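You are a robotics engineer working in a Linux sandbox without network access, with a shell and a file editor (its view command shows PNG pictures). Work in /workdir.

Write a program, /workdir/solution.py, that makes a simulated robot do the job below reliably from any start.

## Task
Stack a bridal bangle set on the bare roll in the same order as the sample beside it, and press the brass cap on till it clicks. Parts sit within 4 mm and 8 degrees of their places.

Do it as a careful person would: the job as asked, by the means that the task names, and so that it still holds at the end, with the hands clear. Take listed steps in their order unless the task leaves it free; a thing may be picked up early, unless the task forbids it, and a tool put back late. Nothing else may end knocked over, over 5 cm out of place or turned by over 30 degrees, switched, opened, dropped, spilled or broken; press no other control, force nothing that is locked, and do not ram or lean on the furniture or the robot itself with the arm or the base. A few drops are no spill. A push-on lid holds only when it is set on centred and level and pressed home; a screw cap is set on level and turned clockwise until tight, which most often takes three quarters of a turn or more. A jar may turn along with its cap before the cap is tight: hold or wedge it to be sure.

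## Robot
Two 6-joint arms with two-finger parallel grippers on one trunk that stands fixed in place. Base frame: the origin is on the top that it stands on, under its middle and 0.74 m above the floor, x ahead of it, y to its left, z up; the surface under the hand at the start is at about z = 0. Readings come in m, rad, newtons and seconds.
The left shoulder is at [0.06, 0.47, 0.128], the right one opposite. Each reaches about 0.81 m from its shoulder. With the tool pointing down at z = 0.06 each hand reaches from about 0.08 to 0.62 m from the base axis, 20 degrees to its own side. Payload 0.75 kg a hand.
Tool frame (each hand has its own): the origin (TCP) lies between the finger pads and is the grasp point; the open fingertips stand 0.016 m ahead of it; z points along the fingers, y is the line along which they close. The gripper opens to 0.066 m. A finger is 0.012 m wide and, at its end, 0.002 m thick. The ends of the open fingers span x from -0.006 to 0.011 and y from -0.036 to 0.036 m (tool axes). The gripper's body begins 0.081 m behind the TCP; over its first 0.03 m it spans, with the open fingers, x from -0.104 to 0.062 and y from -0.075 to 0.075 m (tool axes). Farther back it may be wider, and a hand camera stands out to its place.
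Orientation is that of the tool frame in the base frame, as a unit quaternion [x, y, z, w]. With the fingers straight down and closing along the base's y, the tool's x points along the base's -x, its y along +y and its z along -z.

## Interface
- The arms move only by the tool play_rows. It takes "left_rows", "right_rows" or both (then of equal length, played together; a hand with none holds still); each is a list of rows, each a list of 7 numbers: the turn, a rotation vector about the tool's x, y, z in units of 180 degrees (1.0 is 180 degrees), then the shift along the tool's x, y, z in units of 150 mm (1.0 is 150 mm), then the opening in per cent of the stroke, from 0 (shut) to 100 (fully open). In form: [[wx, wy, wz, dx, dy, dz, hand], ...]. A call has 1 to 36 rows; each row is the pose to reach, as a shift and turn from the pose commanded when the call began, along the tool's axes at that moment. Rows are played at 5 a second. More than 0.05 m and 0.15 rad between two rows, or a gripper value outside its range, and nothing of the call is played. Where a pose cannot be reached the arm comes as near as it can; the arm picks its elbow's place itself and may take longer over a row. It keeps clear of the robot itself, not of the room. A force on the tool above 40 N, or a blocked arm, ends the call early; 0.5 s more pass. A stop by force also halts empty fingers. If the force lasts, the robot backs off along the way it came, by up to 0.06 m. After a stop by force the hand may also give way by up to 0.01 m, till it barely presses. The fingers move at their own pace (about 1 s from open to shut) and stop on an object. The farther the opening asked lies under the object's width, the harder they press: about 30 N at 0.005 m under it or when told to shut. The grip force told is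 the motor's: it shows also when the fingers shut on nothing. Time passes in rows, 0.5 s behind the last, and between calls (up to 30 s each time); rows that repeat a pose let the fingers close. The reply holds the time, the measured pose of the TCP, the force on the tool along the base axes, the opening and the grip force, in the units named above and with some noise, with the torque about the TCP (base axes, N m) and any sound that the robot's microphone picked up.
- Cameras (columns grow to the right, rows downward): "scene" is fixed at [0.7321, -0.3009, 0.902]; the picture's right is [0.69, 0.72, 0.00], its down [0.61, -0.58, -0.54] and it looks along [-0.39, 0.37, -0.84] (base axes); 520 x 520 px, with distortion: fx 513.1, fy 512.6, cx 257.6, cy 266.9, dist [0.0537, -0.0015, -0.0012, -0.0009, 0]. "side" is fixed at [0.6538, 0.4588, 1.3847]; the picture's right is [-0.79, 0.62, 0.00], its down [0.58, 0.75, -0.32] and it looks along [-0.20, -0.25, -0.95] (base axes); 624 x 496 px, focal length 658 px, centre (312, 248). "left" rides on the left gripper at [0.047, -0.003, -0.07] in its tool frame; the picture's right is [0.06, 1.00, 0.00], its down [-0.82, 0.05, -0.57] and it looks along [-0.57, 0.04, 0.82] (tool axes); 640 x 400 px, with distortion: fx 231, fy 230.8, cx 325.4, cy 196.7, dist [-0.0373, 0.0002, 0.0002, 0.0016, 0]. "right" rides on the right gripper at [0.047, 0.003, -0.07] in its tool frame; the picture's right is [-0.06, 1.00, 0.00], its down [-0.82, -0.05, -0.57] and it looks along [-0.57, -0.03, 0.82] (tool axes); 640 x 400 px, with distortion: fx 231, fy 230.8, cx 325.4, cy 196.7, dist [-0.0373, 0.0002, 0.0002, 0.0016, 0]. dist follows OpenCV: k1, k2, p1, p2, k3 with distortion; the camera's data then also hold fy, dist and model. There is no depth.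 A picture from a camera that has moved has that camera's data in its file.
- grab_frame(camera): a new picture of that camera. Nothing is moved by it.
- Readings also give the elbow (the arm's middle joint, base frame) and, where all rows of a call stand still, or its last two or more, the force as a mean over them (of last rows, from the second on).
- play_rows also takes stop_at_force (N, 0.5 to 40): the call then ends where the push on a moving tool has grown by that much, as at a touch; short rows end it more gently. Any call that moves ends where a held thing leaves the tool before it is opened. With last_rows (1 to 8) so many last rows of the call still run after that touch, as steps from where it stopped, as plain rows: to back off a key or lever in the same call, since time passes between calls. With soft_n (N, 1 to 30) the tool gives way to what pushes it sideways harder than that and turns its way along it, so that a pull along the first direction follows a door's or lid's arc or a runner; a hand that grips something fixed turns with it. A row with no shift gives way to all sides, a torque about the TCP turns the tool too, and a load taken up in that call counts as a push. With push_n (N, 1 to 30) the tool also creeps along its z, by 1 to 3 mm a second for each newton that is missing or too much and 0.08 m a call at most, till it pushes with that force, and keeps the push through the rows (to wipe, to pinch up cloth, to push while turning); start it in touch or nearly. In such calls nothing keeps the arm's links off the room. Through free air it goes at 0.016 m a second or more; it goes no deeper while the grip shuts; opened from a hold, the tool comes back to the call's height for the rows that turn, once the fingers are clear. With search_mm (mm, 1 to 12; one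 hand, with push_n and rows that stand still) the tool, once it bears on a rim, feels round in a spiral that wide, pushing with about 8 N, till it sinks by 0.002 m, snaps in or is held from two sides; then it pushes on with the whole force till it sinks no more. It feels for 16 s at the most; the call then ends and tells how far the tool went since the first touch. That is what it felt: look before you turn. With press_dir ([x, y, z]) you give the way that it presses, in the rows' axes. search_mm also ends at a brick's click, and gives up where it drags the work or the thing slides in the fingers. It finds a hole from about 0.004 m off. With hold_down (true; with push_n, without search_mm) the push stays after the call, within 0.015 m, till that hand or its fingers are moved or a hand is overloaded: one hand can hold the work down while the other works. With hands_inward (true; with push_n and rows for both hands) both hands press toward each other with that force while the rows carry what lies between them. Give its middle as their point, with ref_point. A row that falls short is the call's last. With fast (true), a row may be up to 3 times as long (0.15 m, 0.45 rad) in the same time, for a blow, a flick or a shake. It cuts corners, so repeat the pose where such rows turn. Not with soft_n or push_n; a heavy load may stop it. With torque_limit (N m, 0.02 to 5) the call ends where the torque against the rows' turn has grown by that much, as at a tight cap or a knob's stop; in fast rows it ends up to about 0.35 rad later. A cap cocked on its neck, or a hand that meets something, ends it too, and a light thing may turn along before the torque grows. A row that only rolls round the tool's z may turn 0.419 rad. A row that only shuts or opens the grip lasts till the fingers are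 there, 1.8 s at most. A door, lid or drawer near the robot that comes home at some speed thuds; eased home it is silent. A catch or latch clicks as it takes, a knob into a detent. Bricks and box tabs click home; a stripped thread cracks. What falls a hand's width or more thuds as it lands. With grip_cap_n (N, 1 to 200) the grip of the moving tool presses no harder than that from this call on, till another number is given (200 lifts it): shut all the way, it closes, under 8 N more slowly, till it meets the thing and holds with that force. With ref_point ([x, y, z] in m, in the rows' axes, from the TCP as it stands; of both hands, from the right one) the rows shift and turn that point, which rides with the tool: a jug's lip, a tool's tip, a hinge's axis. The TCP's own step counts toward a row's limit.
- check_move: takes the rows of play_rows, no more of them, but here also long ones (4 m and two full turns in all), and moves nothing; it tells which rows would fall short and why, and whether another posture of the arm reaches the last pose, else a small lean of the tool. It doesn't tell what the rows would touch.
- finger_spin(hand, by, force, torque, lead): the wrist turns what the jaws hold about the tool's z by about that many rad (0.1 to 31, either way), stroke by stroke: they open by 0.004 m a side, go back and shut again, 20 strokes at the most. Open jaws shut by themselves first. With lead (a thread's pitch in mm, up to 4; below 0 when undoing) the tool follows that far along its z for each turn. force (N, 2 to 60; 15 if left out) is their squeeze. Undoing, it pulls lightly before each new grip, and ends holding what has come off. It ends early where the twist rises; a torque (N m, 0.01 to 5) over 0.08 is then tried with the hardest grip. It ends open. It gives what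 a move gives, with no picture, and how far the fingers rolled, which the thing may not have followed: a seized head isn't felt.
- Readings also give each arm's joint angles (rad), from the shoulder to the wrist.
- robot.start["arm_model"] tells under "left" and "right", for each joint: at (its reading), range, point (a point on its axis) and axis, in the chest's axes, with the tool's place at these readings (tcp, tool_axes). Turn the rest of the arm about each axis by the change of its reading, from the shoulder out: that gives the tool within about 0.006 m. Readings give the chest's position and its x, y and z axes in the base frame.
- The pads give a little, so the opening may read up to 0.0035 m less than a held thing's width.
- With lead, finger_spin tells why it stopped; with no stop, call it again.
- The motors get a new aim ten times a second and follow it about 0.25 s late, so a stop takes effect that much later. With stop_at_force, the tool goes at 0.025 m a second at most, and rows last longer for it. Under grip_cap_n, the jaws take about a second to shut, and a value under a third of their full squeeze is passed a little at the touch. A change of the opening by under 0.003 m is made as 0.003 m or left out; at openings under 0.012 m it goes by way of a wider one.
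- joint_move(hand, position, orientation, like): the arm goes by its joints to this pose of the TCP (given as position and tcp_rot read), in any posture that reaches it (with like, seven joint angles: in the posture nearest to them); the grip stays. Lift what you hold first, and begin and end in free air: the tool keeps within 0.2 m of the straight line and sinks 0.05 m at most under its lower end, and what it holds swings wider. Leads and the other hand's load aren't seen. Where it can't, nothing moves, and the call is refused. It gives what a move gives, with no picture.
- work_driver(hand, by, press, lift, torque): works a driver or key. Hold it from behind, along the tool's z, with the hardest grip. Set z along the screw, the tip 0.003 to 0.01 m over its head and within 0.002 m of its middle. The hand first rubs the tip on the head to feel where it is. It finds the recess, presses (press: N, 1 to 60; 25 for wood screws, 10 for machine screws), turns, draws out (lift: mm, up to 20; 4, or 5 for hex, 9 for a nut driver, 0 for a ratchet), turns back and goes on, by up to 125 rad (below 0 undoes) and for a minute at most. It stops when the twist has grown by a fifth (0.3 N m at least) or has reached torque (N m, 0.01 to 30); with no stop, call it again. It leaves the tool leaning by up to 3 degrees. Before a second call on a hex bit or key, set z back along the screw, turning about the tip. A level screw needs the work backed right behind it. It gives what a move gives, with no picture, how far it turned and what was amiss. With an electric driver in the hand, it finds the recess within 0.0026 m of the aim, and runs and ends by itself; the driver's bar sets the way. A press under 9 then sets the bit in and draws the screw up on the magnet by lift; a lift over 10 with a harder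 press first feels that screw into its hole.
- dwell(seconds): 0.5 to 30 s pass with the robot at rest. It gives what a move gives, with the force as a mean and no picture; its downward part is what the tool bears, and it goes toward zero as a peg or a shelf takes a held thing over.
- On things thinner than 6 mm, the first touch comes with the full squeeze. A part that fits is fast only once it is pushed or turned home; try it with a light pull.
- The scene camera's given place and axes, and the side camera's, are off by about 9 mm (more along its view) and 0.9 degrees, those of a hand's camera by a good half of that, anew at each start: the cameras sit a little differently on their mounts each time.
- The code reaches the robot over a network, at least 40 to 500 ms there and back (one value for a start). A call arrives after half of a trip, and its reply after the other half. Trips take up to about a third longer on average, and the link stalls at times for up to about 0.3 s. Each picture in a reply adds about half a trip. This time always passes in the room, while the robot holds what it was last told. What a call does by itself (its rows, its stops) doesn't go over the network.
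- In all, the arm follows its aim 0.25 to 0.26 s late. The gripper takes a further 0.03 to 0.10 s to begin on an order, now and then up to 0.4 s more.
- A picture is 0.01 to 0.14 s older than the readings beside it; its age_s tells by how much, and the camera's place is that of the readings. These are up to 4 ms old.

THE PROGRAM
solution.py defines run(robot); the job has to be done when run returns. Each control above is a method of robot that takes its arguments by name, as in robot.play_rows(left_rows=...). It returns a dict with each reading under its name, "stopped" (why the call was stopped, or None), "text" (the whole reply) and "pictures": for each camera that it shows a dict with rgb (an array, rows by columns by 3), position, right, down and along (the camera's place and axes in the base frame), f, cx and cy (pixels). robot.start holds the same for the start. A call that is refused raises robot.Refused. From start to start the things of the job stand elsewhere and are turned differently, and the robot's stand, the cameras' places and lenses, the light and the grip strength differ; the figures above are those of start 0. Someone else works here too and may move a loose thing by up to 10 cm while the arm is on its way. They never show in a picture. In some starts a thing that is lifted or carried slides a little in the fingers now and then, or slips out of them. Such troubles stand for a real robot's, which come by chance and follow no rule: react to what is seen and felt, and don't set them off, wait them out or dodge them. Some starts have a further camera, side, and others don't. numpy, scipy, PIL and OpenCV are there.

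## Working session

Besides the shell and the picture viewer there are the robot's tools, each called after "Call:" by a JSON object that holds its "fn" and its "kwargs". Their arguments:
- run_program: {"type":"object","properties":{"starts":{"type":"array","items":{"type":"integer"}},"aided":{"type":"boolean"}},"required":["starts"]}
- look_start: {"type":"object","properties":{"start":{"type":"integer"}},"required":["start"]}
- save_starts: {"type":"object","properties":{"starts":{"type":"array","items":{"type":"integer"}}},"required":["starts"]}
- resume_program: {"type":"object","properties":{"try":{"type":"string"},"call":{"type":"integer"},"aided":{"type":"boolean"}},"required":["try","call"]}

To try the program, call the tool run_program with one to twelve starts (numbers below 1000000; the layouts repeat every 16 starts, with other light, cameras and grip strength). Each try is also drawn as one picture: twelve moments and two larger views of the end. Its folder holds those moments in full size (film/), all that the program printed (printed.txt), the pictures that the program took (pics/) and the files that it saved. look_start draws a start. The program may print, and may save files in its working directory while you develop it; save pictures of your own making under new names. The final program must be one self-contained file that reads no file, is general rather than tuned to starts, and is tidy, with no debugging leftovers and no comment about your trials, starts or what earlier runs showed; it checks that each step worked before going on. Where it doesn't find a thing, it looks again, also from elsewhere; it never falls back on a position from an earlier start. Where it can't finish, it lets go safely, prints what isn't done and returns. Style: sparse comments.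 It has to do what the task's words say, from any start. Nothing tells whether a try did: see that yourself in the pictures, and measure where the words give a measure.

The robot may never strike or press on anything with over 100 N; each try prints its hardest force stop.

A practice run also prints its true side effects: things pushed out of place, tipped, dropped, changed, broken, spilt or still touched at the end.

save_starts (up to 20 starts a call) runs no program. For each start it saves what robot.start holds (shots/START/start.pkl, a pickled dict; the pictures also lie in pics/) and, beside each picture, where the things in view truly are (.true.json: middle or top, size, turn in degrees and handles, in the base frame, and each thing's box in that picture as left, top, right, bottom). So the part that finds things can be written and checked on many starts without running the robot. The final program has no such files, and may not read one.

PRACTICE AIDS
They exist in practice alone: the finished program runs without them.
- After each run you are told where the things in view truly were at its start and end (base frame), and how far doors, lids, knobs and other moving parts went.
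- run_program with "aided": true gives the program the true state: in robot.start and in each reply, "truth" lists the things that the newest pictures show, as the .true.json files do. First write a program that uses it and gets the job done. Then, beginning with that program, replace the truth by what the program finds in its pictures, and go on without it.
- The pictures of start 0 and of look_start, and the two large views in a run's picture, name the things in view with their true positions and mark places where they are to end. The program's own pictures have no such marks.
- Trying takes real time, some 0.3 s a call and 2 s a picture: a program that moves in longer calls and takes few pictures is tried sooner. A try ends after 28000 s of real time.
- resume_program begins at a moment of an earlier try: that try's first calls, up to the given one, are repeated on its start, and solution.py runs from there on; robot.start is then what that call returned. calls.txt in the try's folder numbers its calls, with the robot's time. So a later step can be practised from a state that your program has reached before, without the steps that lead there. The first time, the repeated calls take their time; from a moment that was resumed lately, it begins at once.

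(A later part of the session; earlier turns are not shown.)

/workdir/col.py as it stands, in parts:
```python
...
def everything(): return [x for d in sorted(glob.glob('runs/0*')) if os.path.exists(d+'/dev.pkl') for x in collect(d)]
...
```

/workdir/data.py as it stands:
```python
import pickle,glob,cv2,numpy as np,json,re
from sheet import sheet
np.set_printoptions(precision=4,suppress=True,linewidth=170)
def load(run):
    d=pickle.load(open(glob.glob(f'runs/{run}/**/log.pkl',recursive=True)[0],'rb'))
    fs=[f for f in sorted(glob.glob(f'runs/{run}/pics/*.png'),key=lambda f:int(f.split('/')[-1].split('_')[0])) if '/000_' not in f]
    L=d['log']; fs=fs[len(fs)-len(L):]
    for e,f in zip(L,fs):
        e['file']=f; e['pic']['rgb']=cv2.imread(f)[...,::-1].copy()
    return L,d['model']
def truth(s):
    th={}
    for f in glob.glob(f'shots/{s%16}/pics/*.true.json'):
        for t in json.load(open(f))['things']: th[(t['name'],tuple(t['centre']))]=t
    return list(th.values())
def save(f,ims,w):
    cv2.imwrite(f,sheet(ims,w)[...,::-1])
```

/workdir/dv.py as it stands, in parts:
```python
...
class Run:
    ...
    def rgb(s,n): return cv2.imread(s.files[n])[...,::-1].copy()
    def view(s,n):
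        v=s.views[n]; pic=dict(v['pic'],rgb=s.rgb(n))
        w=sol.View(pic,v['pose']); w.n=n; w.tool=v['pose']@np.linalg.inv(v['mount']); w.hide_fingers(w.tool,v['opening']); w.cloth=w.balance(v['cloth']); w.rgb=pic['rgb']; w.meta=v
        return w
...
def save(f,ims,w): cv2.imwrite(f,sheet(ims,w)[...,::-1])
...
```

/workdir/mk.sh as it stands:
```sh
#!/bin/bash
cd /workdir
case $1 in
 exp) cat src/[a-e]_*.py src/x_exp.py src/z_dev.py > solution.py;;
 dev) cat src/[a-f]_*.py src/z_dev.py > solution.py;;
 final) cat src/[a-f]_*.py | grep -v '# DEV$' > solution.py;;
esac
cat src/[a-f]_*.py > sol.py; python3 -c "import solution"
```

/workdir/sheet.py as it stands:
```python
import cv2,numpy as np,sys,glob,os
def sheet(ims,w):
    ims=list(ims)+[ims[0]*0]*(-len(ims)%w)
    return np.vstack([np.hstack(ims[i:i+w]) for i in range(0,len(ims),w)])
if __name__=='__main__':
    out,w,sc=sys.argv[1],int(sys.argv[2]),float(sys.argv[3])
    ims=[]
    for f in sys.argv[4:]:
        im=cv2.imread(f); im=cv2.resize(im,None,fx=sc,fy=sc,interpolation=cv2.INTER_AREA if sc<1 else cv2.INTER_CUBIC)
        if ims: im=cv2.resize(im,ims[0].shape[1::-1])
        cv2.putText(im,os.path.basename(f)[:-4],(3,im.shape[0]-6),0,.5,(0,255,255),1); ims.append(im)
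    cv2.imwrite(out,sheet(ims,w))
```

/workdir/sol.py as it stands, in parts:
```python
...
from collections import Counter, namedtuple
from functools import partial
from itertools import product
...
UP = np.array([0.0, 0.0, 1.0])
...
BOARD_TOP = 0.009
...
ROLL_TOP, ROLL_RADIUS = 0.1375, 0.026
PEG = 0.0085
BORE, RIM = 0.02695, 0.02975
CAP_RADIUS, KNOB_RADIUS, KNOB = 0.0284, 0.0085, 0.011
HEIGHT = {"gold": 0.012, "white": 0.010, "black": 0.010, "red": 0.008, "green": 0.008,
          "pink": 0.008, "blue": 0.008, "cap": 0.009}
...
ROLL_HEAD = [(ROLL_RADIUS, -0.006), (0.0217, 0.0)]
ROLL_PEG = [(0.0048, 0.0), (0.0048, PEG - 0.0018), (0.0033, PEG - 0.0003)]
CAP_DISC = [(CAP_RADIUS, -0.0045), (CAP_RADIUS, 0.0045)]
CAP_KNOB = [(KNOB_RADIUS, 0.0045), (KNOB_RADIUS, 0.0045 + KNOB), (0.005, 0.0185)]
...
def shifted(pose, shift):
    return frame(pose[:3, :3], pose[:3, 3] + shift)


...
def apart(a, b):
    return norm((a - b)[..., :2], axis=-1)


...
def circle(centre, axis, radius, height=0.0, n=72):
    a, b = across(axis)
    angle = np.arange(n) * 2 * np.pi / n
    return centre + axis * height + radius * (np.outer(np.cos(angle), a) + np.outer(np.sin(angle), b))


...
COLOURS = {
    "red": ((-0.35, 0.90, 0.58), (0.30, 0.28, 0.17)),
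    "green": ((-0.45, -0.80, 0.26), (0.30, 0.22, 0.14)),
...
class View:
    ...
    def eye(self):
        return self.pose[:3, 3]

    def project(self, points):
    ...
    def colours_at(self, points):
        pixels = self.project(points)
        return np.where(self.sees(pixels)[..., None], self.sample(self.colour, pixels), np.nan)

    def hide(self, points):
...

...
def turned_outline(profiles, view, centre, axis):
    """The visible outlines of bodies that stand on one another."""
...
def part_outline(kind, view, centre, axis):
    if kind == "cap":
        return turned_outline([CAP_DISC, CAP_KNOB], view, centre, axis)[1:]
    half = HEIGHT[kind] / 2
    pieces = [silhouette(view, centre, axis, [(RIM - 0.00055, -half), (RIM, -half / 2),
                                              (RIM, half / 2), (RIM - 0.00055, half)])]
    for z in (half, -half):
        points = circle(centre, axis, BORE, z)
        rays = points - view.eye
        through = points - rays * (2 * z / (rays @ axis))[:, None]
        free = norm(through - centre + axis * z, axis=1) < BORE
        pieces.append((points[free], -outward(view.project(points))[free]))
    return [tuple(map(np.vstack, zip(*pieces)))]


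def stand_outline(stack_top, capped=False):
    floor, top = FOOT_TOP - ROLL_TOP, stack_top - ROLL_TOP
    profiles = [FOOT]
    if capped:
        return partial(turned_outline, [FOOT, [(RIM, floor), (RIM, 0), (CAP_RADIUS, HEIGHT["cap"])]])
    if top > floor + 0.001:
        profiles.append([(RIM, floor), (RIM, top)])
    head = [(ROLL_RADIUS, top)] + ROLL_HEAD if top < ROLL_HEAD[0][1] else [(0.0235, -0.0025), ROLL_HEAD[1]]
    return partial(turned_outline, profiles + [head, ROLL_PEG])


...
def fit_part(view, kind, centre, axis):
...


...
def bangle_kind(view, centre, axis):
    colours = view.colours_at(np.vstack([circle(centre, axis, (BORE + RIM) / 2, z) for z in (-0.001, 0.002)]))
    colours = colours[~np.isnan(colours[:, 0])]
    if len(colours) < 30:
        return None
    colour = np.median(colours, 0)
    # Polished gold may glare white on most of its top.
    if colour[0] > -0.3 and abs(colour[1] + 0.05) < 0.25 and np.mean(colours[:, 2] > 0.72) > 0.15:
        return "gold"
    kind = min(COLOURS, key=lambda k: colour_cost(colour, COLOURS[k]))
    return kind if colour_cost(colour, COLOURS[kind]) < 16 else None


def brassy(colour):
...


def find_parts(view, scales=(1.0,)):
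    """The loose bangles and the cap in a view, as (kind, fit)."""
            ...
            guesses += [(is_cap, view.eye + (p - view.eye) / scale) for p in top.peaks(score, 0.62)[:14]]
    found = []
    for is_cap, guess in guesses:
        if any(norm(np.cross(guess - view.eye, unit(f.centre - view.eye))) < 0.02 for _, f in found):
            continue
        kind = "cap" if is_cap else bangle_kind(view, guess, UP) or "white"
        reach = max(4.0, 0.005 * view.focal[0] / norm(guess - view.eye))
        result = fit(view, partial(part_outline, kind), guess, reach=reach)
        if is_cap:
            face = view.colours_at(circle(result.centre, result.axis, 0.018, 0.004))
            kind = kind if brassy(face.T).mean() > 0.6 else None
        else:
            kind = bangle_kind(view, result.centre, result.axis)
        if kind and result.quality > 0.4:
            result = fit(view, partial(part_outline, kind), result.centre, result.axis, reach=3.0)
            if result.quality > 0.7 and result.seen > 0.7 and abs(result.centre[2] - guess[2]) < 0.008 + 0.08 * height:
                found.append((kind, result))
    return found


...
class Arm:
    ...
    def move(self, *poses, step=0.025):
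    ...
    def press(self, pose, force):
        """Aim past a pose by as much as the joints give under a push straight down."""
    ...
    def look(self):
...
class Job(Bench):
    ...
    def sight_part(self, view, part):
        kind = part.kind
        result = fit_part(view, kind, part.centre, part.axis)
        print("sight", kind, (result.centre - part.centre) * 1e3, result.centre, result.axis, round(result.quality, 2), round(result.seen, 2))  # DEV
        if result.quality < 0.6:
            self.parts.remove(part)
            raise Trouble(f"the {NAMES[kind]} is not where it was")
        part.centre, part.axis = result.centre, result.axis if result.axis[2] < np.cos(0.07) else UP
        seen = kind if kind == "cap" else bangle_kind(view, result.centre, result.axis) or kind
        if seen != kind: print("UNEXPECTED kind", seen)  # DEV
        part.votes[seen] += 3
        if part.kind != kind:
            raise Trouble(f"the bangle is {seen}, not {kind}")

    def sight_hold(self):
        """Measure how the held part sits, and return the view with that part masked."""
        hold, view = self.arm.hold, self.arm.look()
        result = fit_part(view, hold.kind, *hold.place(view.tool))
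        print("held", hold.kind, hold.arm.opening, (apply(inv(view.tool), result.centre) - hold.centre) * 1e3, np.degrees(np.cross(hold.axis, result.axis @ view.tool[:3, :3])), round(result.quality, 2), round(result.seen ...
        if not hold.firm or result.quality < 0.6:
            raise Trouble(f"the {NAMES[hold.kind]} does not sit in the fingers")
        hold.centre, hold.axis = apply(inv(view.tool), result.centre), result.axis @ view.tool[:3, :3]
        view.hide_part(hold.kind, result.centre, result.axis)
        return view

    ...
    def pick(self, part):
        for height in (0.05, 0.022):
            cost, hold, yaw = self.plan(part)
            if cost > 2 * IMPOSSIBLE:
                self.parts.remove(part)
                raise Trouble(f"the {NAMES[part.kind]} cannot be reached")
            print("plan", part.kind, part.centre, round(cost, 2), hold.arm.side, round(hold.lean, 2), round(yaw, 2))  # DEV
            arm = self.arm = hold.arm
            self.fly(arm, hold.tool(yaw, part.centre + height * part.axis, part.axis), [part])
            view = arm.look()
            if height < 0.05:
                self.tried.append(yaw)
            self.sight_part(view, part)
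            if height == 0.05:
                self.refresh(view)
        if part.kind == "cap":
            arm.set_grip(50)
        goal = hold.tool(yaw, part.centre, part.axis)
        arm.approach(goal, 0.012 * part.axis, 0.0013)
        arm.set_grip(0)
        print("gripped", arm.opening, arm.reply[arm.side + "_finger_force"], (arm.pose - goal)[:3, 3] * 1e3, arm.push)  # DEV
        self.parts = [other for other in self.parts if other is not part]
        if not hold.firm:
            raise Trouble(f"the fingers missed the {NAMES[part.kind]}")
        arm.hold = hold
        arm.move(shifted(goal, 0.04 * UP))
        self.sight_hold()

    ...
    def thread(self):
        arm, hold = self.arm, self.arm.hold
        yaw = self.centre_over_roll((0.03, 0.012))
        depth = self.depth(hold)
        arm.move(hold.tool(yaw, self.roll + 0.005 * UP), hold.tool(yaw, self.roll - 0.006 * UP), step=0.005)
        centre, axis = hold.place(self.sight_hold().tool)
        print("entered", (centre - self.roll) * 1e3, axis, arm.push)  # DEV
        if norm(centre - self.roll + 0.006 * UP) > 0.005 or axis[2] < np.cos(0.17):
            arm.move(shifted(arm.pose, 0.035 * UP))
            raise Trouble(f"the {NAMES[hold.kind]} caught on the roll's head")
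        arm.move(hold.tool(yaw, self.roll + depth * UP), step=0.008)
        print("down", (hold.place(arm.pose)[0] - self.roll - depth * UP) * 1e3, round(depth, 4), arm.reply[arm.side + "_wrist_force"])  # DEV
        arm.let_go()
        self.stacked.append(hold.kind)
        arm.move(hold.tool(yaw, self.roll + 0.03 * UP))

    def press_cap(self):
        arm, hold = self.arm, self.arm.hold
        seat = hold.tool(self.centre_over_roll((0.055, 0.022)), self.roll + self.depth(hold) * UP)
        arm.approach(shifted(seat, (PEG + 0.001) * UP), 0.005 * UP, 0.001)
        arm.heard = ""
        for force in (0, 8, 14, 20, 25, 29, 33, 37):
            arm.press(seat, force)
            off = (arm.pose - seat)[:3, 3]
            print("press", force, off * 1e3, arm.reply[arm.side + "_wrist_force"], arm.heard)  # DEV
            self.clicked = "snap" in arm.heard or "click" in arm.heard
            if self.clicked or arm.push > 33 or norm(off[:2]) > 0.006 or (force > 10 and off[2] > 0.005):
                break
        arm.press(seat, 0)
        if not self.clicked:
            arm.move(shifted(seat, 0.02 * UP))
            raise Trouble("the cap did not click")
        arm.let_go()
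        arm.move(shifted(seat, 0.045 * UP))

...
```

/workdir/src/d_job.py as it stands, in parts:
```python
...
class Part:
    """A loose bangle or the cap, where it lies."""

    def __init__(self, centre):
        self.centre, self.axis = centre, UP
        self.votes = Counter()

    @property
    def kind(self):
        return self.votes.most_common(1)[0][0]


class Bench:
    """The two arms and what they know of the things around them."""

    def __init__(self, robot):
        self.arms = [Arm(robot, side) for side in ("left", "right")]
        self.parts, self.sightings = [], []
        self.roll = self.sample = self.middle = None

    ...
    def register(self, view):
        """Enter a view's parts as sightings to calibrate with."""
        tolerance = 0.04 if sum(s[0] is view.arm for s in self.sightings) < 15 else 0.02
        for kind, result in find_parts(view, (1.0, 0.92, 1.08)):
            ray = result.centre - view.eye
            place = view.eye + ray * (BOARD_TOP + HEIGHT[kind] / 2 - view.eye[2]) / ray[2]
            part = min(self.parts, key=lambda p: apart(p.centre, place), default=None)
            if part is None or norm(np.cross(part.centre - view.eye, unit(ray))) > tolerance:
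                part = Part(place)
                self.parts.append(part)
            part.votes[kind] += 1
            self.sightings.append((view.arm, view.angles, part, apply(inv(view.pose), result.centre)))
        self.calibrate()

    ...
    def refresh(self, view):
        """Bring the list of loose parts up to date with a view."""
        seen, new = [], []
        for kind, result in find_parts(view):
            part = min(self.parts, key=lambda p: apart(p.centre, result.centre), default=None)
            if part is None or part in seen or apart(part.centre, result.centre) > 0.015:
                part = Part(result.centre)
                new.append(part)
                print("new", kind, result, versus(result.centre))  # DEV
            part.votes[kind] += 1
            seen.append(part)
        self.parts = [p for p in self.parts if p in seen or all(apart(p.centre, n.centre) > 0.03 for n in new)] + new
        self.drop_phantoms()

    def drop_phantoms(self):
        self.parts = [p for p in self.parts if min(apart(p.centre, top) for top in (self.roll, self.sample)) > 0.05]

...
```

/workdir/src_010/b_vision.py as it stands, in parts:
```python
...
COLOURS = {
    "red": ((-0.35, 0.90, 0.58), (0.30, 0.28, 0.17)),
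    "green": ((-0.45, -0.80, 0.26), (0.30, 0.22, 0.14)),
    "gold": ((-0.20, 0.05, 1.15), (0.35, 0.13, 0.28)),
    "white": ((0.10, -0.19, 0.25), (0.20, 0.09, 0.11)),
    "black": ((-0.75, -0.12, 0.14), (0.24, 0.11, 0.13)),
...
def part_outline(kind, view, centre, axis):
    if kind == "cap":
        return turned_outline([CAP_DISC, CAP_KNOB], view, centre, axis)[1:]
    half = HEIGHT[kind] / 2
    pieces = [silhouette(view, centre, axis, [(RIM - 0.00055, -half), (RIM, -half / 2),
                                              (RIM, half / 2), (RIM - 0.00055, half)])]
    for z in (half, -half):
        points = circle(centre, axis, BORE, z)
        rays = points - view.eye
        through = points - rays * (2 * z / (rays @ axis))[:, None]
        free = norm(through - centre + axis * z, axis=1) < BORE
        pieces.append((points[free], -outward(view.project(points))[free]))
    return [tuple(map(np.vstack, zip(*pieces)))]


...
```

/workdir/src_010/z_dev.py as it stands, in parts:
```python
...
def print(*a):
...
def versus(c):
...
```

View /workdir/v/o.png

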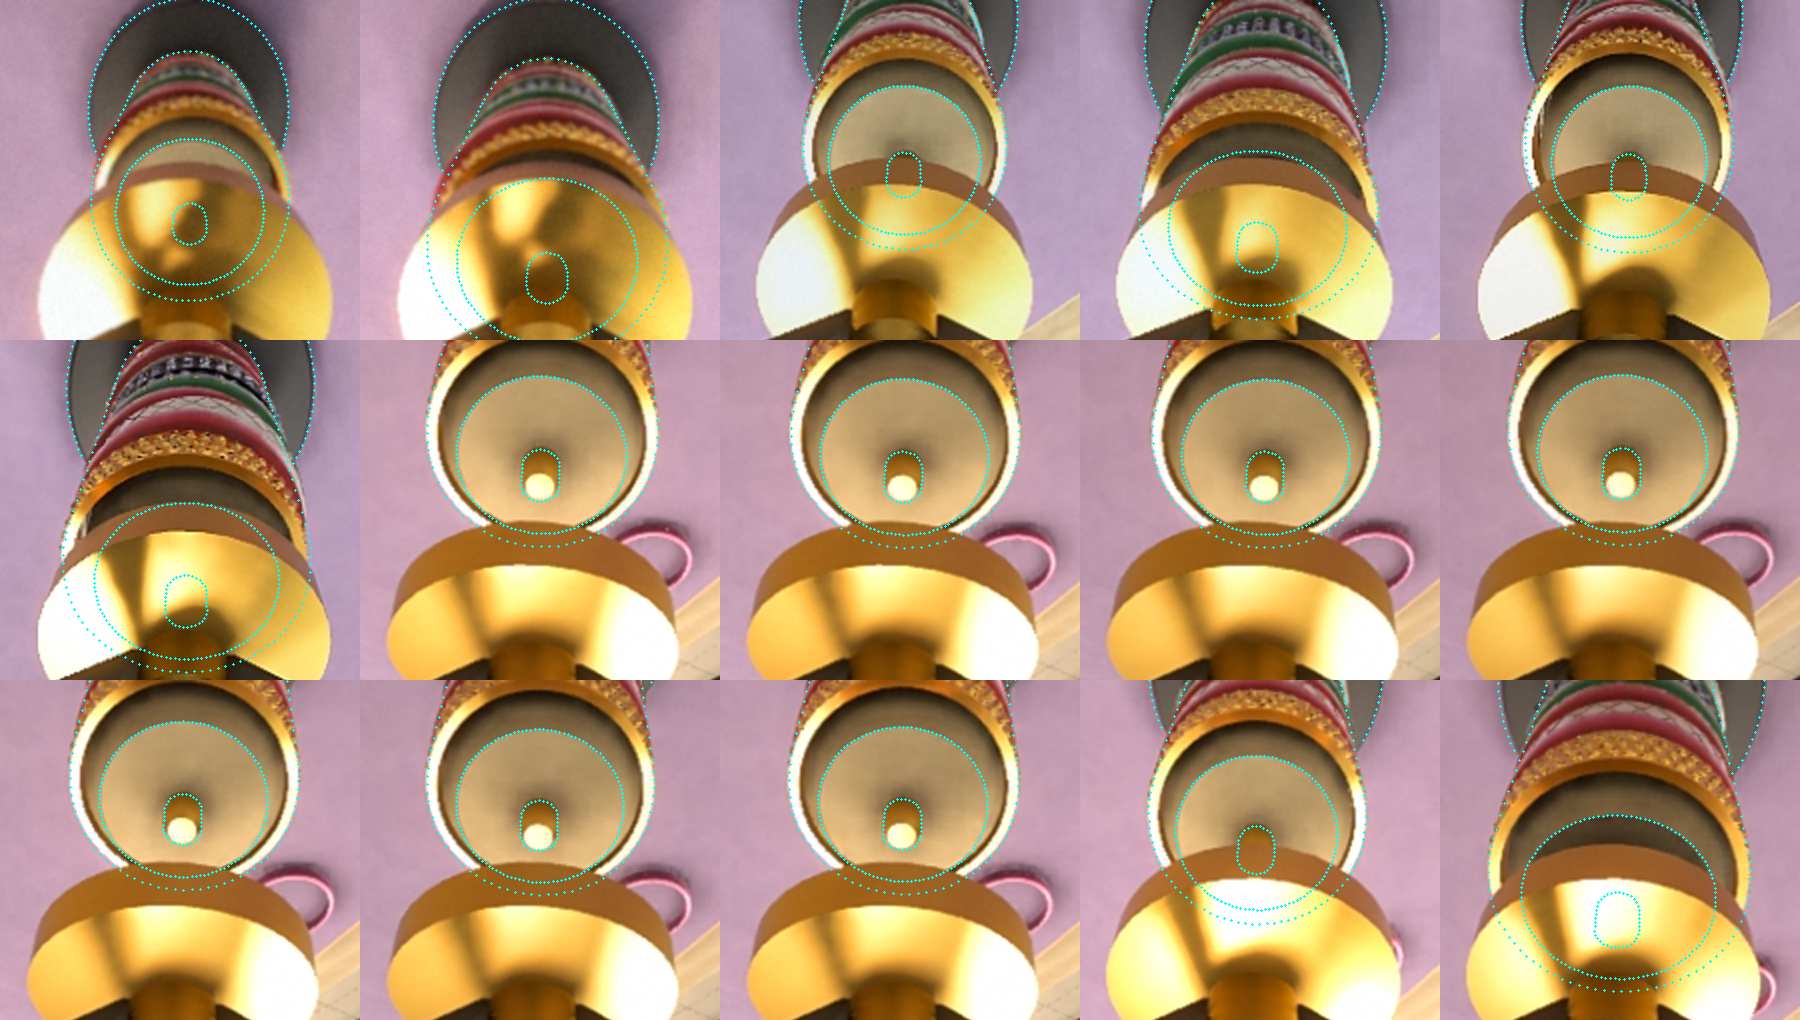

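```bash
cd /workdir && python3 - <<'E'
p='src/b_vision.py'; s=open(p).read()
s=s.replace("""        profiles.append([(RIM, floor), (RIM, top)])
    head = [(ROLL_RADIUS, top)] + ROLL_HEAD if top < ROLL_HEAD[0][1] else [(0.0235, -0.0025), ROLL_HEAD[1]]
""","""        profiles.append([(RIM, floor), (RIM, top - 0.003), (RIM - BEVEL, top)])
    head = [(ROLL_RADIUS, top)] + ROLL_HEAD if top < ROLL_HEAD[0][1] else ROLL_HEAD[1:]
""")
s=s.replace("""[(RIM - 0.00055, -half), (RIM, -half / 2),
                                              (RIM, half / 2), (RIM - 0.00055, half)])]""","""[(RIM - BEVEL, -half), (RIM, -half / 2),
                                              (RIM, half / 2), (RIM - BEVEL, half)])]""")
open(p,'w').write(s)
p='src/a_geom.py'; s=open(p).read()
s=s.replace("BORE, RIM = 0.02695, 0.02975","BORE, RIM, BEVEL = 0.02695, 0.02975, 0.00055")
open(p,'w').write(s)
E
./mk.sh dev; cat > t3.py <<'E'
from dv import *
from sol import *
import sol,data
np.set_printoptions(formatter={'float':lambda x:'%5.1f'%x})
FACE=CAP_DISC[1:]; TOP=CAP_KNOB[2:]
V=dict(old=lambda k,v,c,a:turned_outline([CAP_DISC,CAP_KNOB],v,c,a)[1:],
 face=lambda k,v,c,a:turned_outline([CAP_DISC,FACE,CAP_KNOB],v,c,a)[1:],
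 knob=lambda k,v,c,a:turned_outline([CAP_DISC,FACE,CAP_KNOB],v,c,a),
 top=lambda k,v,c,a:turned_outline([CAP_DISC,FACE,CAP_KNOB,TOP],v,c,a))
rng=np.random.default_rng(0); ims=[]
for run in ('008_start0','008_start13','008_start7','009_start0','009_start16','010_start0','010_start5','010_start6','010_start7'):
    r=Run(run); F=r.log['fits']; nh=0
    t=[t for t in data.truth(int(run.split('start')[1])) if t['name'].endswith('cap')][0]; print(run,t['centre'],t['tilt'])
    for i,f in enumerate(F):
        if f['tag'] in('sight_part','sight_hold') and f['what'][1][0]=='cap' and f['r'][2]>.6:
            if f['tag']=='sight_hold':
                nh+=1
                if nh>2 and f['n']<170: continue
            v=r.view(f['n']); line='%4d %s'%(f['n'],f['tag'][6:])
            for k,ol in V.items():
                sol.part_outline=ol
                x=fit_part(v,'cap',f['c0'],f['a0'])
                line+=' |%s %s %.2f'%((x.centre-f['r'][0])*1e3,np.degrees(x.axis[:2]),x.quality)
                if k=='top':
                    im=cv2.resize(v.rgb,None,fx=2,fy=2,interpolation=cv2.INTER_CUBIC)
                    for c in ol(0,v,x.centre,x.axis):
                        for p in v.project(c[0]): cv2.circle(im,tuple(np.round((p+.5)*2-.5).astype(int).tolist()),1,(0,255,255),-1)
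                    ims.append(cv2.resize(im[20:480,470:830],None,fx=.6,fy=.6,interpolation=cv2.INTER_AREA))
            print(line)
save('v/o.png',ims[:36],9)
E
python3 t3.py
```

```text
008_start0 [0.45, 0.185, 0.021] 0
008_start13 [0.521, 0.091, 0.02] 18
008_start7 [0.516, 0.032, 0.019] 16
009_start0 [0.45, 0.185, 0.021] 0
009_start16 [0.45, 0.185, 0.021] 0
010_start0 [0.45, 0.185, 0.021] 0
 129 part |[  0.0   0.0   0.0] [  6.9  -1.2] 0.91 |[ -1.2   0.2  -0.9] [ -0.7   0.1] 0.91 |[ -1.4   0.3  -0.5] [ -0.1   0.2] 0.83 |[ -1.5   0.3  -0.3] [  0.1   0.2] 0.77
 130 part |[  0.0   0.0   0.0] [  4.9  -2.4] 0.88 |[ -1.1   0.5  -0.5] [ -0.3   0.3] 0.94 |[ -1.2   0.6  -0.2] [  0.2   0.2] 0.85 |[ -1.2   0.6  -0.1] [  0.4   0.1] 0.77
 131 hold |[  0.0   0.0   0.0] [ -0.3   0.2] 0.92 |[ -0.0   0.0   0.0] [ -0.4   0.3] 0.99 |[ -0.0   0.0  -0.1] [ -0.5   0.3] 0.89 |[  0.2  -0.0  -0.7] [ -1.5   0.0] 0.82
 132 hold |[  0.0   0.0   0.0] [  0.6  -0.2] 0.88 |[ -0.0   0.0   0.0] [  0.3  -0.2] 0.96 |[ -0.0  -0.0  -0.1] [ -0.0  -0.2] 0.90 |[  0.2  -0.1  -0.6] [ -0.5   0.3] 0.79
010_start5 [0.506, 0.091, 0.021] 0
 110 part |[  0.0   0.0   0.0] [  5.9  -4.4] 0.95 |[ -1.1   0.9  -0.7] [  0.0   0.4] 0.99 |[ -1.2   0.9  -0.4] [  0.3   0.1] 0.98 |[ -1.2   1.0  -0.4] [  0.5   0.3] 0.89
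 111 part |[  0.0   0.0   0.0] [  0.4   0.1] 0.92 |[ -0.1   0.0  -0.1] [ -0.2   0.3] 0.96 |[ -0.0   0.0  -0.2] [ -0.4   0.3] 0.89 |[  0.1  -0.0  -0.6] [ -0.4   1.8] 0.83
 112 hold |[  0.0   0.0   0.0] [ -0.4   0.4] 0.97 |[ -0.0   0.0   0.0] [ -0.4   0.4] 1.00 |[  0.0  -0.0  -0.2] [ -0.4   0.4] 0.90 |[  0.1  -0.1  -0.4] [ -0.5   0.7] 0.84
 113 hold |[  0.0   0.0   0.0] [  0.0   0.1] 0.96 |[ -0.0   0.0   0.0] [  0.0   0.1] 0.99 |[  0.0  -0.0  -0.1] [  0.1   0.1] 0.92 |[  0.1  -0.1  -0.4] [ -0.1   0.3] 0.84
010_start6 [0.459, 0.054, 0.021] 0
 117 part |[  0.0   0.0   0.0] [  5.3  -5.1] 0.94 |[ -1.0   1.0  -0.8] [ -0.0   0.2] 0.97 |[ -1.0   1.0  -0.6] [  0.2   0.1] 0.92 |[ -1.0   1.0  -0.5] [  0.4   0.1] 0.85
 118 part |[  0.0   0.0   0.0] [ -0.0   0.0] 0.92 |[ -0.0   0.0  -0.1] [ -0.4   0.4] 0.99 |[ -0.1   0.1   0.1] [ -0.2   0.2] 0.90 |[ -0.1   0.1   0.0] [ -0.3   0.3] 0.79
 119 hold |[  0.0   0.0   0.0] [ -0.2  -0.0] 0.95 |[ -0.1   0.0   0.1] [ -0.3  -0.1] 0.99 |[  0.0   0.0  -0.1] [ -0.3  -0.1] 0.89 |[  0.1  -0.1  -0.3] [ -0.5  -0.0] 0.83
 120 hold |[  0.0   0.0   0.0] [  0.1  -0.1] 0.95 |[ -0.1   0.1   0.1] [  0.0  -0.2] 1.00 |[ -0.0   0.0  -0.0] [  0.0  -0.1] 0.89 |[  0.1  -0.0  -0.2] [ -0.1  -0.1] 0.84
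010_start7 [0.516, 0.032, 0.019] 16
 112 part |[  0.0   0.0   0.0] [ 14.8   1.3] 0.96 |[ -0.0   0.0   0.0] [ 14.7   1.3] 0.99 |[ -0.1   0.0   0.1] [ 14.8   1.4] 0.93 |[ -0.1   0.1   0.1] [ 14.8   1.3] 0.90
 113 part |[  0.0   0.0   0.0] [ 15.0   1.0] 0.97 |[ -0.0   0.0  -0.0] [ 15.0   1.1] 1.00 |[ -0.0   0.0  -0.0] [ 15.0   1.2] 0.93 |[ -0.0   0.0  -0.0] [ 15.0   1.2] 0.87
 114 hold |[  0.0   0.0   0.0] [ 14.5   1.5] 0.96 |[ -0.1   0.1   0.1] [ 14.6   1.4] 1.00 |[ -0.1   0.1   0.2] [ 14.5   1.5] 0.96 |[ -0.1   0.0  -0.0] [ 14.7   1.3] 0.89
 115 hold |[  0.0   0.0   0.0] [ -0.2   0.1] 0.96 |[ -0.1   0.1   0.1] [ -0.0  -0.0] 0.98 |[ -0.1   0.2   0.2] [ -0.1   0.0] 0.95 |[ -0.0   0.1  -0.0] [  0.0  -0.2] 0.86
 170 part |[  0.0   0.0   0.0] [ -1.5  -7.2] 0.91 |[  0.2   1.6  -0.8] [ -0.5   0.5] 0.98 |[  0.2   1.6  -0.9] [ -0.4   0.6] 0.93 |[  0.3   1.7  -0.7] [ -0.5   0.5] 0.84
 171 part |[  0.0   0.0   0.0] [ -0.7  -0.1] 0.93 |[  0.0   0.0  -0.1] [ -0.5   0.4] 0.98 |[  0.0   0.0  -0.2] [ -0.4   0.4] 0.93 |[  0.0   0.1   0.1] [ -0.5   0.1] 0.82
 172 hold |[  0.0   0.0   0.0] [ -0.2   0.3] 0.95 |[ -0.0   0.1   0.1] [ -0.3   0.4] 0.98 |[ -0.0   0.1   0.2] [ -0.3   0.4] 0.87 |[  0.0   0.0  -0.1] [ -0.3   0.4] 0.77
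 173 hold |[  0.0   0.0   0.0] [ -0.2  -0.4] 0.96 |[ -0.0   0.1   0.1] [ -0.1  -0.4] 0.99 |[ -0.0   0.1   0.0] [ -0.2  -0.4] 0.87 |[ -0.0  -0.0  -0.1] [ -0.1  -0.4] 0.82
 174 hold |[  0.0   0.0   0.0] [  0.2   0.2] 0.95 |[ -0.1   0.1   0.1] [  0.5  -0.0] 0.99 |[ -0.1   0.1   0.0] [  0.6  -0.1] 0.88 |[ -0.0   0.0  -0.1] [  0.6  -0.0] 0.82
```

View /workdir/v/o.png

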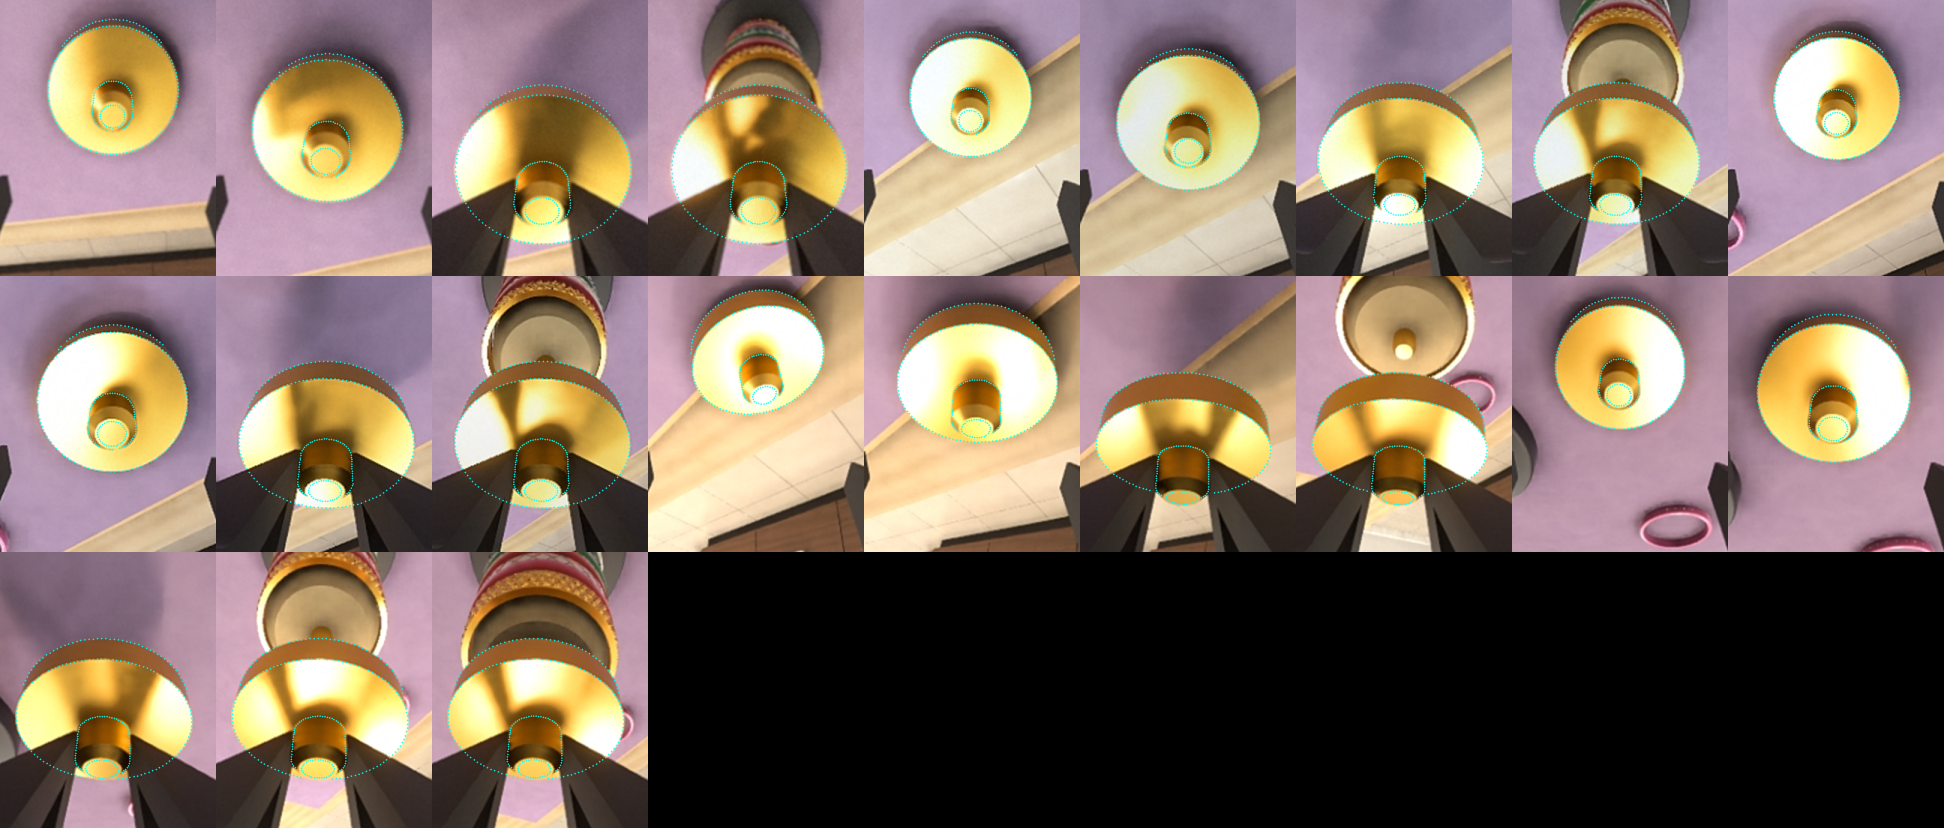

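```bash
cd /workdir && python3 - <<'E'
p='src/b_vision.py'; s=open(p).read()
s=s.replace("turned_outline([CAP_DISC, CAP_KNOB], view, centre, axis)[1:]","turned_outline([CAP_DISC, CAP_DISC[1:], CAP_KNOB], view, centre, axis)[1:]")
open(p,'w').write(s)
E
./mk.sh dev; cat > t4.py <<'E'
from col import *
D=everything()
np.set_printoptions(formatter={'float':lambda x:'%5.2f'%x})
for k in COLOURS:
    X=[x for x in D if x['kind']==k and abs(x['dz'])<.035]
    m=np.array([np.r_[np.nanpercentile(x['ring'][:,0],75),np.nanmedian(x['ring'][:,1:],0),np.nanpercentile(x['ring'][:,2],85)] for x in X])
    print('%6s'%k,len(X),*[np.percentile(m[:,i],[0,3,50,97,100]) for i in range(4)])
E
python3 t4.py
```

```text
   red 440 [-0.79 -0.47 -0.24 -0.04  0.03] [ 0.29  0.56  0.94  1.28  1.46] [ 0.32  0.39  0.60  0.91  0.97] [ 0.37  0.51  0.71  1.12  1.32]
 green 201 [-0.59 -0.51 -0.29 -0.09 -0.02] [-1.14 -1.09 -0.80 -0.48 -0.40] [ 0.19  0.21  0.27  0.31  0.32] [ 0.23  0.24  0.31  0.37  0.61]
  gold 173 [-0.43 -0.30 -0.06  0.22  0.32] [-0.23 -0.16  0.10  0.23  0.28] [ 0.14  0.33  1.04  1.34  1.38] [ 0.22  0.71  1.26  1.80  1.97]
 white 179 [-0.16 -0.07  0.28  0.42  0.46] [-0.26 -0.23 -0.17 -0.07 -0.07] [ 0.09  0.11  0.20  0.30  0.34] [ 0.12  0.13  0.26  0.43  0.47]
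 black 154 [-0.82 -0.76 -0.55 -0.43 -0.40] [-0.14 -0.12 -0.06 -0.01  0.01] [ 0.03  0.06  0.13  0.41  0.48] [ 0.09  0.11  0.20  0.67  0.72]
  pink 176 [-0.33 -0.21  0.01  0.21  0.23] [ 0.19  0.24  0.44  0.64  0.72] [ 0.07  0.08  0.12  0.16  0.17] [ 0.11  0.11  0.15  0.19  0.21]
  blue 119 [-0.89 -0.53 -0.22 -0.02  0.00] [-0.38 -0.37 -0.27 -0.10 -0.09] [-1.04 -0.99 -0.76 -0.48 -0.40] [-0.85 -0.84 -0.52 -0.34 -0.03]
```

```bash
cd /workdir && python3 - <<'E'
p='src/b_vision.py'; s=open(p).read()
a=s.index('    "red": ((-0.35, 0.90'); b=s.index('}\nWALLS')
s=s[:a]+'''    "red": ((-0.25, 0.92, 0.60), (0.25, 0.28, 0.17)),
    "green": ((-0.29, -0.80, 0.27), (0.22, 0.22, 0.12)),
    "gold": ((-0.05, 0.06, 1.05), (0.28, 0.14, 0.28)),
    "white": ((0.20, -0.16, 0.22), (0.22, 0.09, 0.11)),
    "black": ((-0.60, -0.08, 0.17), (0.16, 0.09, 0.14)),
    "pink": ((0.00, 0.44, 0.12), (0.20, 0.14, 0.08)),
    "blue": ((-0.25, -0.25, -0.70), (0.28, 0.12, 0.22)),
'''+s[b:]
s=s.replace('''    colour = np.median(colours, 0)
    # Polished gold may glare white on most of its top.
    if colour[0] > -0.3 and''','''    colour = np.r_[np.percentile(colours[:, 0], 75), np.median(colours[:, 1:], 0)]
    # Polished gold may glare white on most of its top.
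    if colour[0] > -0.25 and''')
s=s.replace('''        if is_cap:
            face = view.colours_at(circle(result.centre, result.axis, 0.018, 0.004))
            kind = kind if brassy(face.T).mean() > 0.6 else None
        else:
            kind = bangle_kind(view, result.centre, result.axis)
        if kind and result.quality > 0.4:
''','''        face, ground = (view.colours_at(circle(result.centre, result.axis, r, 0.004)) for r in (0.018, 0.045))
        solid = brassy(face.T).mean() > max(0.6, brassy(ground.T).mean() + 0.2 - is_cap)
        kind = "cap" if solid else None if is_cap else bangle_kind(view, result.centre, result.axis)
        if kind and result.quality > 0.4:
''')
open(p,'w').write(s)
E
./mk.sh dev; cat > t5.py <<'E'
from dv import *
from sol import *
np.set_printoptions(formatter={'float':lambda x:'%5.1f'%x})
ims=[]; out=[]
for run in ('010_start0','010_start5','010_start6','010_start7'):
    r=Run(run); F=r.log['fits']
    ns=[int(l.split(']')[0].split('p')[1]) for l in open(r.dir+'/dev.txt') if 'entered' in l]
    for i,f in enumerate(F):
        if f['n'] in ns:
            ref=[g for g in F[:i] if g['tag']=='sight_roll'][-1]['r'][0]; kind=f['what'][1][0]
            v=r.view(f['n']); a=fit_part(v,kind,f['c0'],f['a0'])
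            v.hide(circle(ref,UP,.0217)); b=fit_part(v,kind,f['c0'],f['a0'])
            v.hide(np.vstack([circle(ref,UP,*x) for x in ROLL_HEAD+ROLL_PEG])); c=fit_part(v,kind,f['c0'],f['a0'])
            out.append([[x.quality,x.seen,norm(x.centre-f['c0'])*1e3,np.degrees(norm(x.axis-f['a0']))] for x in(a,b,c)])
            im=v.rgb.copy(); im[v.hidden>0]//=2; im=cv2.resize(im,None,fx=1.5,fy=1.5,interpolation=cv2.INTER_CUBIC)
            for cc in part_outline(kind,v,c.centre,c.axis):
                for p in v.project(cc[0]): cv2.circle(im,tuple(np.round((p+.5)*1.5-.5).astype(int).tolist()),0,(0,255,255),-1)
            ims.append(im[70:350,340:630])
out=np.array(out); np.set_printoptions(formatter={'float':lambda x:'%5.2f'%x})
for k in range(3): print(*[np.percentile(out[:,k,j],[0,50,100]) for j in range(4)])
save('v/o.png',ims[::4],6)
E
python3 t5.py
```

```text
[ 0.66  0.78  0.84] [ 0.82  0.85  0.89] [ 0.02  0.15  1.00] [ 0.03  0.33  3.64]
[ 0.76  0.92  0.97] [ 0.52  0.66  0.73] [ 0.02  0.13  1.33] [ 0.02  0.31  3.64]
[ 0.82  0.95  1.00] [ 0.37  0.52  0.57] [ 0.03  0.26  1.66] [ 0.12  0.46  4.92]
```

View /workdir/v/o.png

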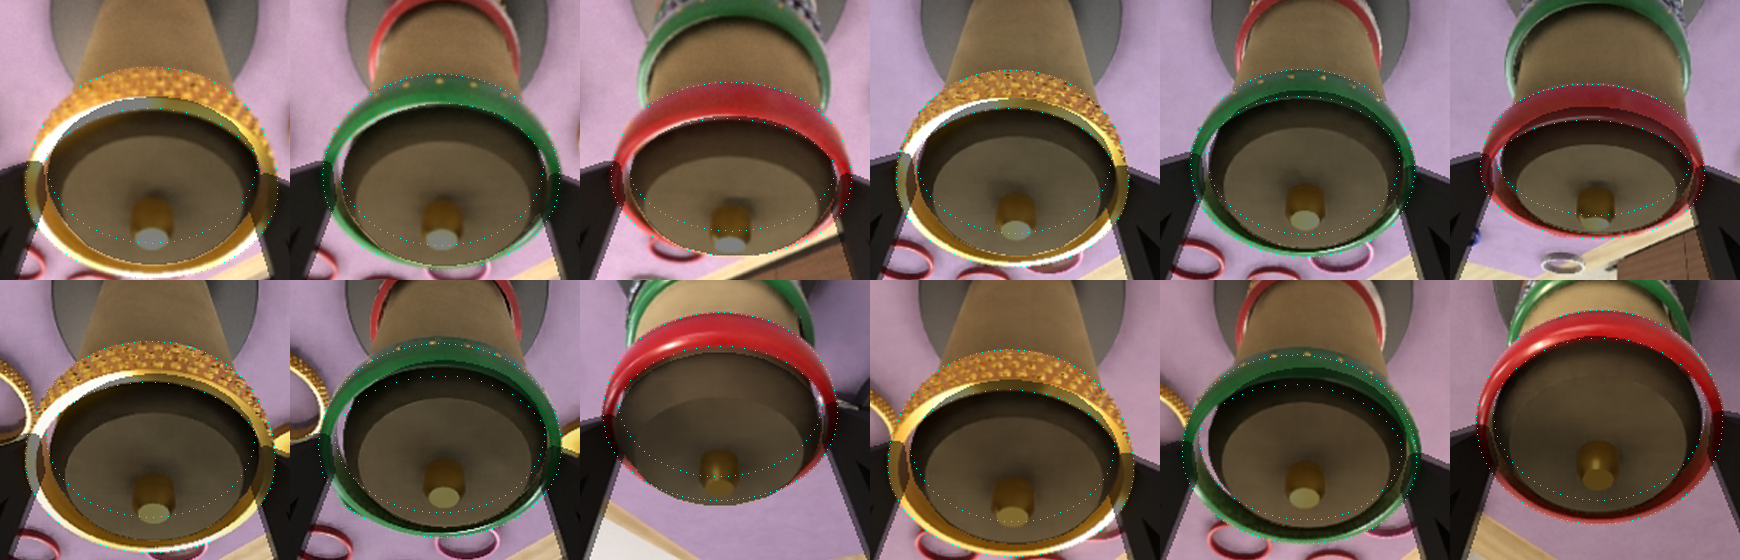

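```bash
cd /workdir && grep -h "press \|gripped 0.01" runs/009*/dev.txt runs/010*/dev.txt | cut -c1-130
```

```text
[c359 p130] gripped 0.0165 29.6 [-0.5259  0.6977 -1.1291] 8.0
[c368 p133] press 0 [0.0684 0.0739 2.8911] [-1.6, -1.3, 15.8] 
[c369 p133] press 8 [-0.3373  0.3694  1.7696] [1.0, -1.6, 19.3] snap
[c315 p111] gripped 0.0163 33.5 [ 0.4309 -0.6717 -0.3097] 5.8
[c325 p114] press 0 [0.557  0.0633 2.3168] [0.6, -0.4, 12.0] 
[c326 p114] press 8 [0.5224 0.2391 1.9363] [0.9, -1.0, 15.2] 
[c327 p114] press 14 [0.2098 0.5496 0.6263] [1.4, -1.3, 18.9] snap
[c333 p118] gripped 0.0168 23.1 [-1.3427 -0.5351 -0.8354] 8.4
[c344 p121] press 0 [ 0.2314 -0.3148  2.0781] [1.4, -0.3, 7.4] 
[c345 p121] press 8 [ 0.3356 -0.316   1.8834] [-1.4, 1.3, 11.4] 
[c346 p121] press 14 [-0.0585  0.083   0.383 ] [-1.1, 0.7, 14.9] snap
[c315 p113] gripped 0.0165 33.1 [-1.641   0.2185 -0.7503] 1.8
[c445 p171] gripped 0.0165 32.8 [-1.6262 -0.4068 -1.2696] 4.1
[c455 p174] press 0 [-0.4851  0.1323  3.8215] [-0.1, -1.0, 8.4] 
[c456 p174] press 8 [-0.8011 -0.2913  3.1934] [0.3, -0.4, 15.6] 
[c457 p174] press 14 [-1.6618  1.1636 -1.0622] [-5.1, 9.3, 10.7] snap
```

```bash
cd /workdir && python3 - <<'E'
p='src/e_work.py'; s=open(p).read()
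s=s.replace('''        if result.quality < 0.6:
            self.parts.remove(part)
''','''        if result.quality < 0.6:
            self.forget(part)
''')
s=s.replace('''                self.parts.remove(part)
                raise''','''                self.forget(part)
                raise''')
s=s.replace('''        self.parts = [other for other in self.parts if other is not part]
''','''        self.forget(part)
''')
s=s.replace('''    def sight_hold(self):
        """Measure how the held part sits, and return the view with that part masked."""
        hold, view = self.arm.hold, self.arm.look()
''','''    def sight_hold(self, threaded=False):
        """Measure how the held part sits, and return the view with that part masked."""
        hold, view = self.arm.hold, self.arm.look()
        if threaded:
            view.hide(circle(self.roll, UP, *ROLL_HEAD[1]))
''')
s=s.replace("hold.place(self.sight_hold().tool)","hold.place(self.sight_hold(threaded=True).tool)")
s=s.replace('''            if height < 0.05:
                self.tried.append(yaw)
            self.sight_part(view, part)
            if height == 0.05:
                self.refresh(view)
''','''            if height == 0.05:
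                self.refresh(view)
            else:
                self.tried.append(yaw)
            self.sight_part(view, part)
''')
a=s.index('        for force in (0, 8'); b=s.index('        if not self.clicked:\n            arm.move(shifted(seat, 0.02')
s=s[:a]+'''        with suppress(Trouble):
            for force in (0, 8, 14, 20, 25, 29, 33, 37):
                arm.press(seat, force)
                off = (arm.pose - seat)[:3, 3]
                print("press", force, off * 1e3, arm.reply[arm.side + "_wrist_force"], arm.heard)  # DEV
                if arm.heard_click or arm.push > 33 or norm(off[:2]) > 0.006 or (force > 10 and off[2] > 0.006):
                    break
        arm.press(seat, 0)
        self.clicked = arm.heard_click
'''+s[b:]
open(p,'w').write(s)

p='src/c_arm.py'; s=open(p).read()
s=s.replace('''    @property
    def pose(self):''','''    @property
    def heard_click(self):
        return "snap" in self.heard or "click" in self.heard

    @property
    def pose(self):''')
open(p,'w').write(s)

p='src/a_geom.py'; s=open(p).read()
s=s.replace("from functools","from contextlib import suppress\nfrom functools")
open(p,'w').write(s)

p='src/d_job.py'; s=open(p).read()
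s=s.replace('''            place = view.eye + ray * (BOARD_TOP + HEIGHT[kind] / 2 - view.eye[2]) / ray[2]
''','''            place = on_board(view, kind, result.centre)
''')
a=s.index('            part = min(self.parts, key=lambda p: apart(p.centre, result.centre)'); b=s.index('            part.votes[kind] += 1\n            seen.append')
s=s[:a]+'''            # From afar, the board's height tells a part's distance better than its size does.
            trust = 1 / (1 + (norm(result.centre - view.eye) / 0.2) ** 4)
            place = trust * result.centre + (1 - trust) * on_board(view, kind, result.centre)
            part = min(self.parts, key=lambda p: apart(p.centre, place), default=None)
            if part is None or part in seen or apart(part.centre, place) > 0.015:
                part = Part(place)
                new.append(part)
                print("new", kind, place, round(result.quality, 2), round(trust, 2), versus(place))  # DEV
            if trust > 0.7 and result.quality > 0.8:
                part.settle(result)
'''+s[b:]
s=s.replace('''        return self.votes.most_common(1)[0][0]
''','''        return self.votes.most_common(1)[0][0]

    def settle(self, result):
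        self.centre, self.axis = result.centre, result.axis if result.axis[2] < np.cos(0.07) else UP


def on_board(view, kind, centre):
    ray = centre - view.eye
    return view.eye + ray * (BOARD_TOP + HEIGHT[kind] / 2 - view.eye[2]) / ray[2]
''')
s=s.replace('''    def drop_phantoms(self):''','''    def forget(self, part):
        self.parts = [other for other in self.parts if other is not part]

    def drop_phantoms(self):''')
open(p,'w').write(s)
p='src/e_work.py'; s=open(p).read()
s=s.replace("        part.centre, part.axis = result.centre, result.axis if result.axis[2] < np.cos(0.07) else UP\n","        part.settle(result)\n")
open(p,'w').write(s)
E
./mk.sh dev; cat > t6.py <<'E'
from dv import *
from sol import *
import data
C=Counter()
for run in ('010_start0','010_start5','010_start6','010_start7','006_start1','006_start2','006_start3','008_start13'):
    r=Run(run); s=int(run.split('start')[1])
    T=[(next(k for k in('cap','gold','white','black','green','pink','blue','red') if k in t['name']),np.array(t['centre'])) for t in data.truth(s) if t['name'].endswith(('bangle','cap'))]
    S=[np.array(t['centre']) for t in data.truth(s) if 'sample' in t['name'] or 'bare' in t['name']]
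    for n,m in r.views.items():
        if n>22: break
        v=r.view(n)
        for kind,x in find_parts(v,(1,.92,1.08)):
            pl=on_board(v,kind,x.centre); k,p=min(T,key=lambda t:apart(t[1],pl))
            if apart(p,pl)>.04: k='stand' if min(apart(q,pl) for q in S)<.06 else kind if kind in('pink','blue') else 'none'
            C[k,kind]+=1
            if k!=kind and k!='stand': print(run,n,k,kind,pl,x)
print(C)
E
python3 t6.py; python3 t1.py | head -3
```

```text
010_start0 22 none cap [ 0.5817 -0.4652  0.0135] Fit(centre=array([ 0.6059, -0.4691, -0.0251]), axis=array([0.0809, 0.0307, 0.9962]), quality=np.float64(0.723404255319149), seen=0.94)
Counter({('red', 'red'): 188, ('green', 'green'): 98, ('black', 'black'): 79, ('pink', 'pink'): 78, ('gold', 'gold'): 69, ('white', 'white'): 66, ('cap', 'cap'): 63, ('blue', 'blue'): 40, ('stand', 'white'): 2, ('stand', 'gold'): 2, ('none', 'cap'): 1})
(0.3, 0.22, 0.2, 0.0) [0.3   0.22  0.235] [-0.806 -1.418  1.404 -0.     1.585 -0.2  ] 0.52 hand ymax 0.293 [0.05  0.48  0.434]
(0.24, 0.12, 1.0, -0.1) [0.24  0.12  0.235] [-1.055 -1.219  1.158 -0.082  1.689 -0.966] 0.41 hand ymax 0.196 [0.083 0.43  0.431]
(0.3, 0.04, 0.1, 0.1) [0.3   0.04  0.235] [-1.066 -0.949  0.759  0.01   1.662 -0.103] 0.4 hand ymax 0.109 [0.121 0.361 0.407]
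```

```bash
cd /workdir && python3 - <<'E'
p='src/b_vision.py'; s=open(p).read()
s=s.replace("solid = brassy(face.T).mean() > max(0.6, brassy(ground.T).mean() + 0.2 - is_cap)","solid = np.mean(brassy(face.T) & ~(norm(face - ground, axis=1) < 0.2)) > 0.55")
open(p,'w').write(s)
E
./mk.sh dev; python3 t6.py
```

```text
Counter({('red', 'red'): 188, ('green', 'green'): 98, ('black', 'black'): 79, ('pink', 'pink'): 78, ('gold', 'gold'): 69, ('white', 'white'): 66, ('cap', 'cap'): 63, ('blue', 'blue'): 40, ('stand', 'white'): 2, ('stand', 'gold'): 2})
```

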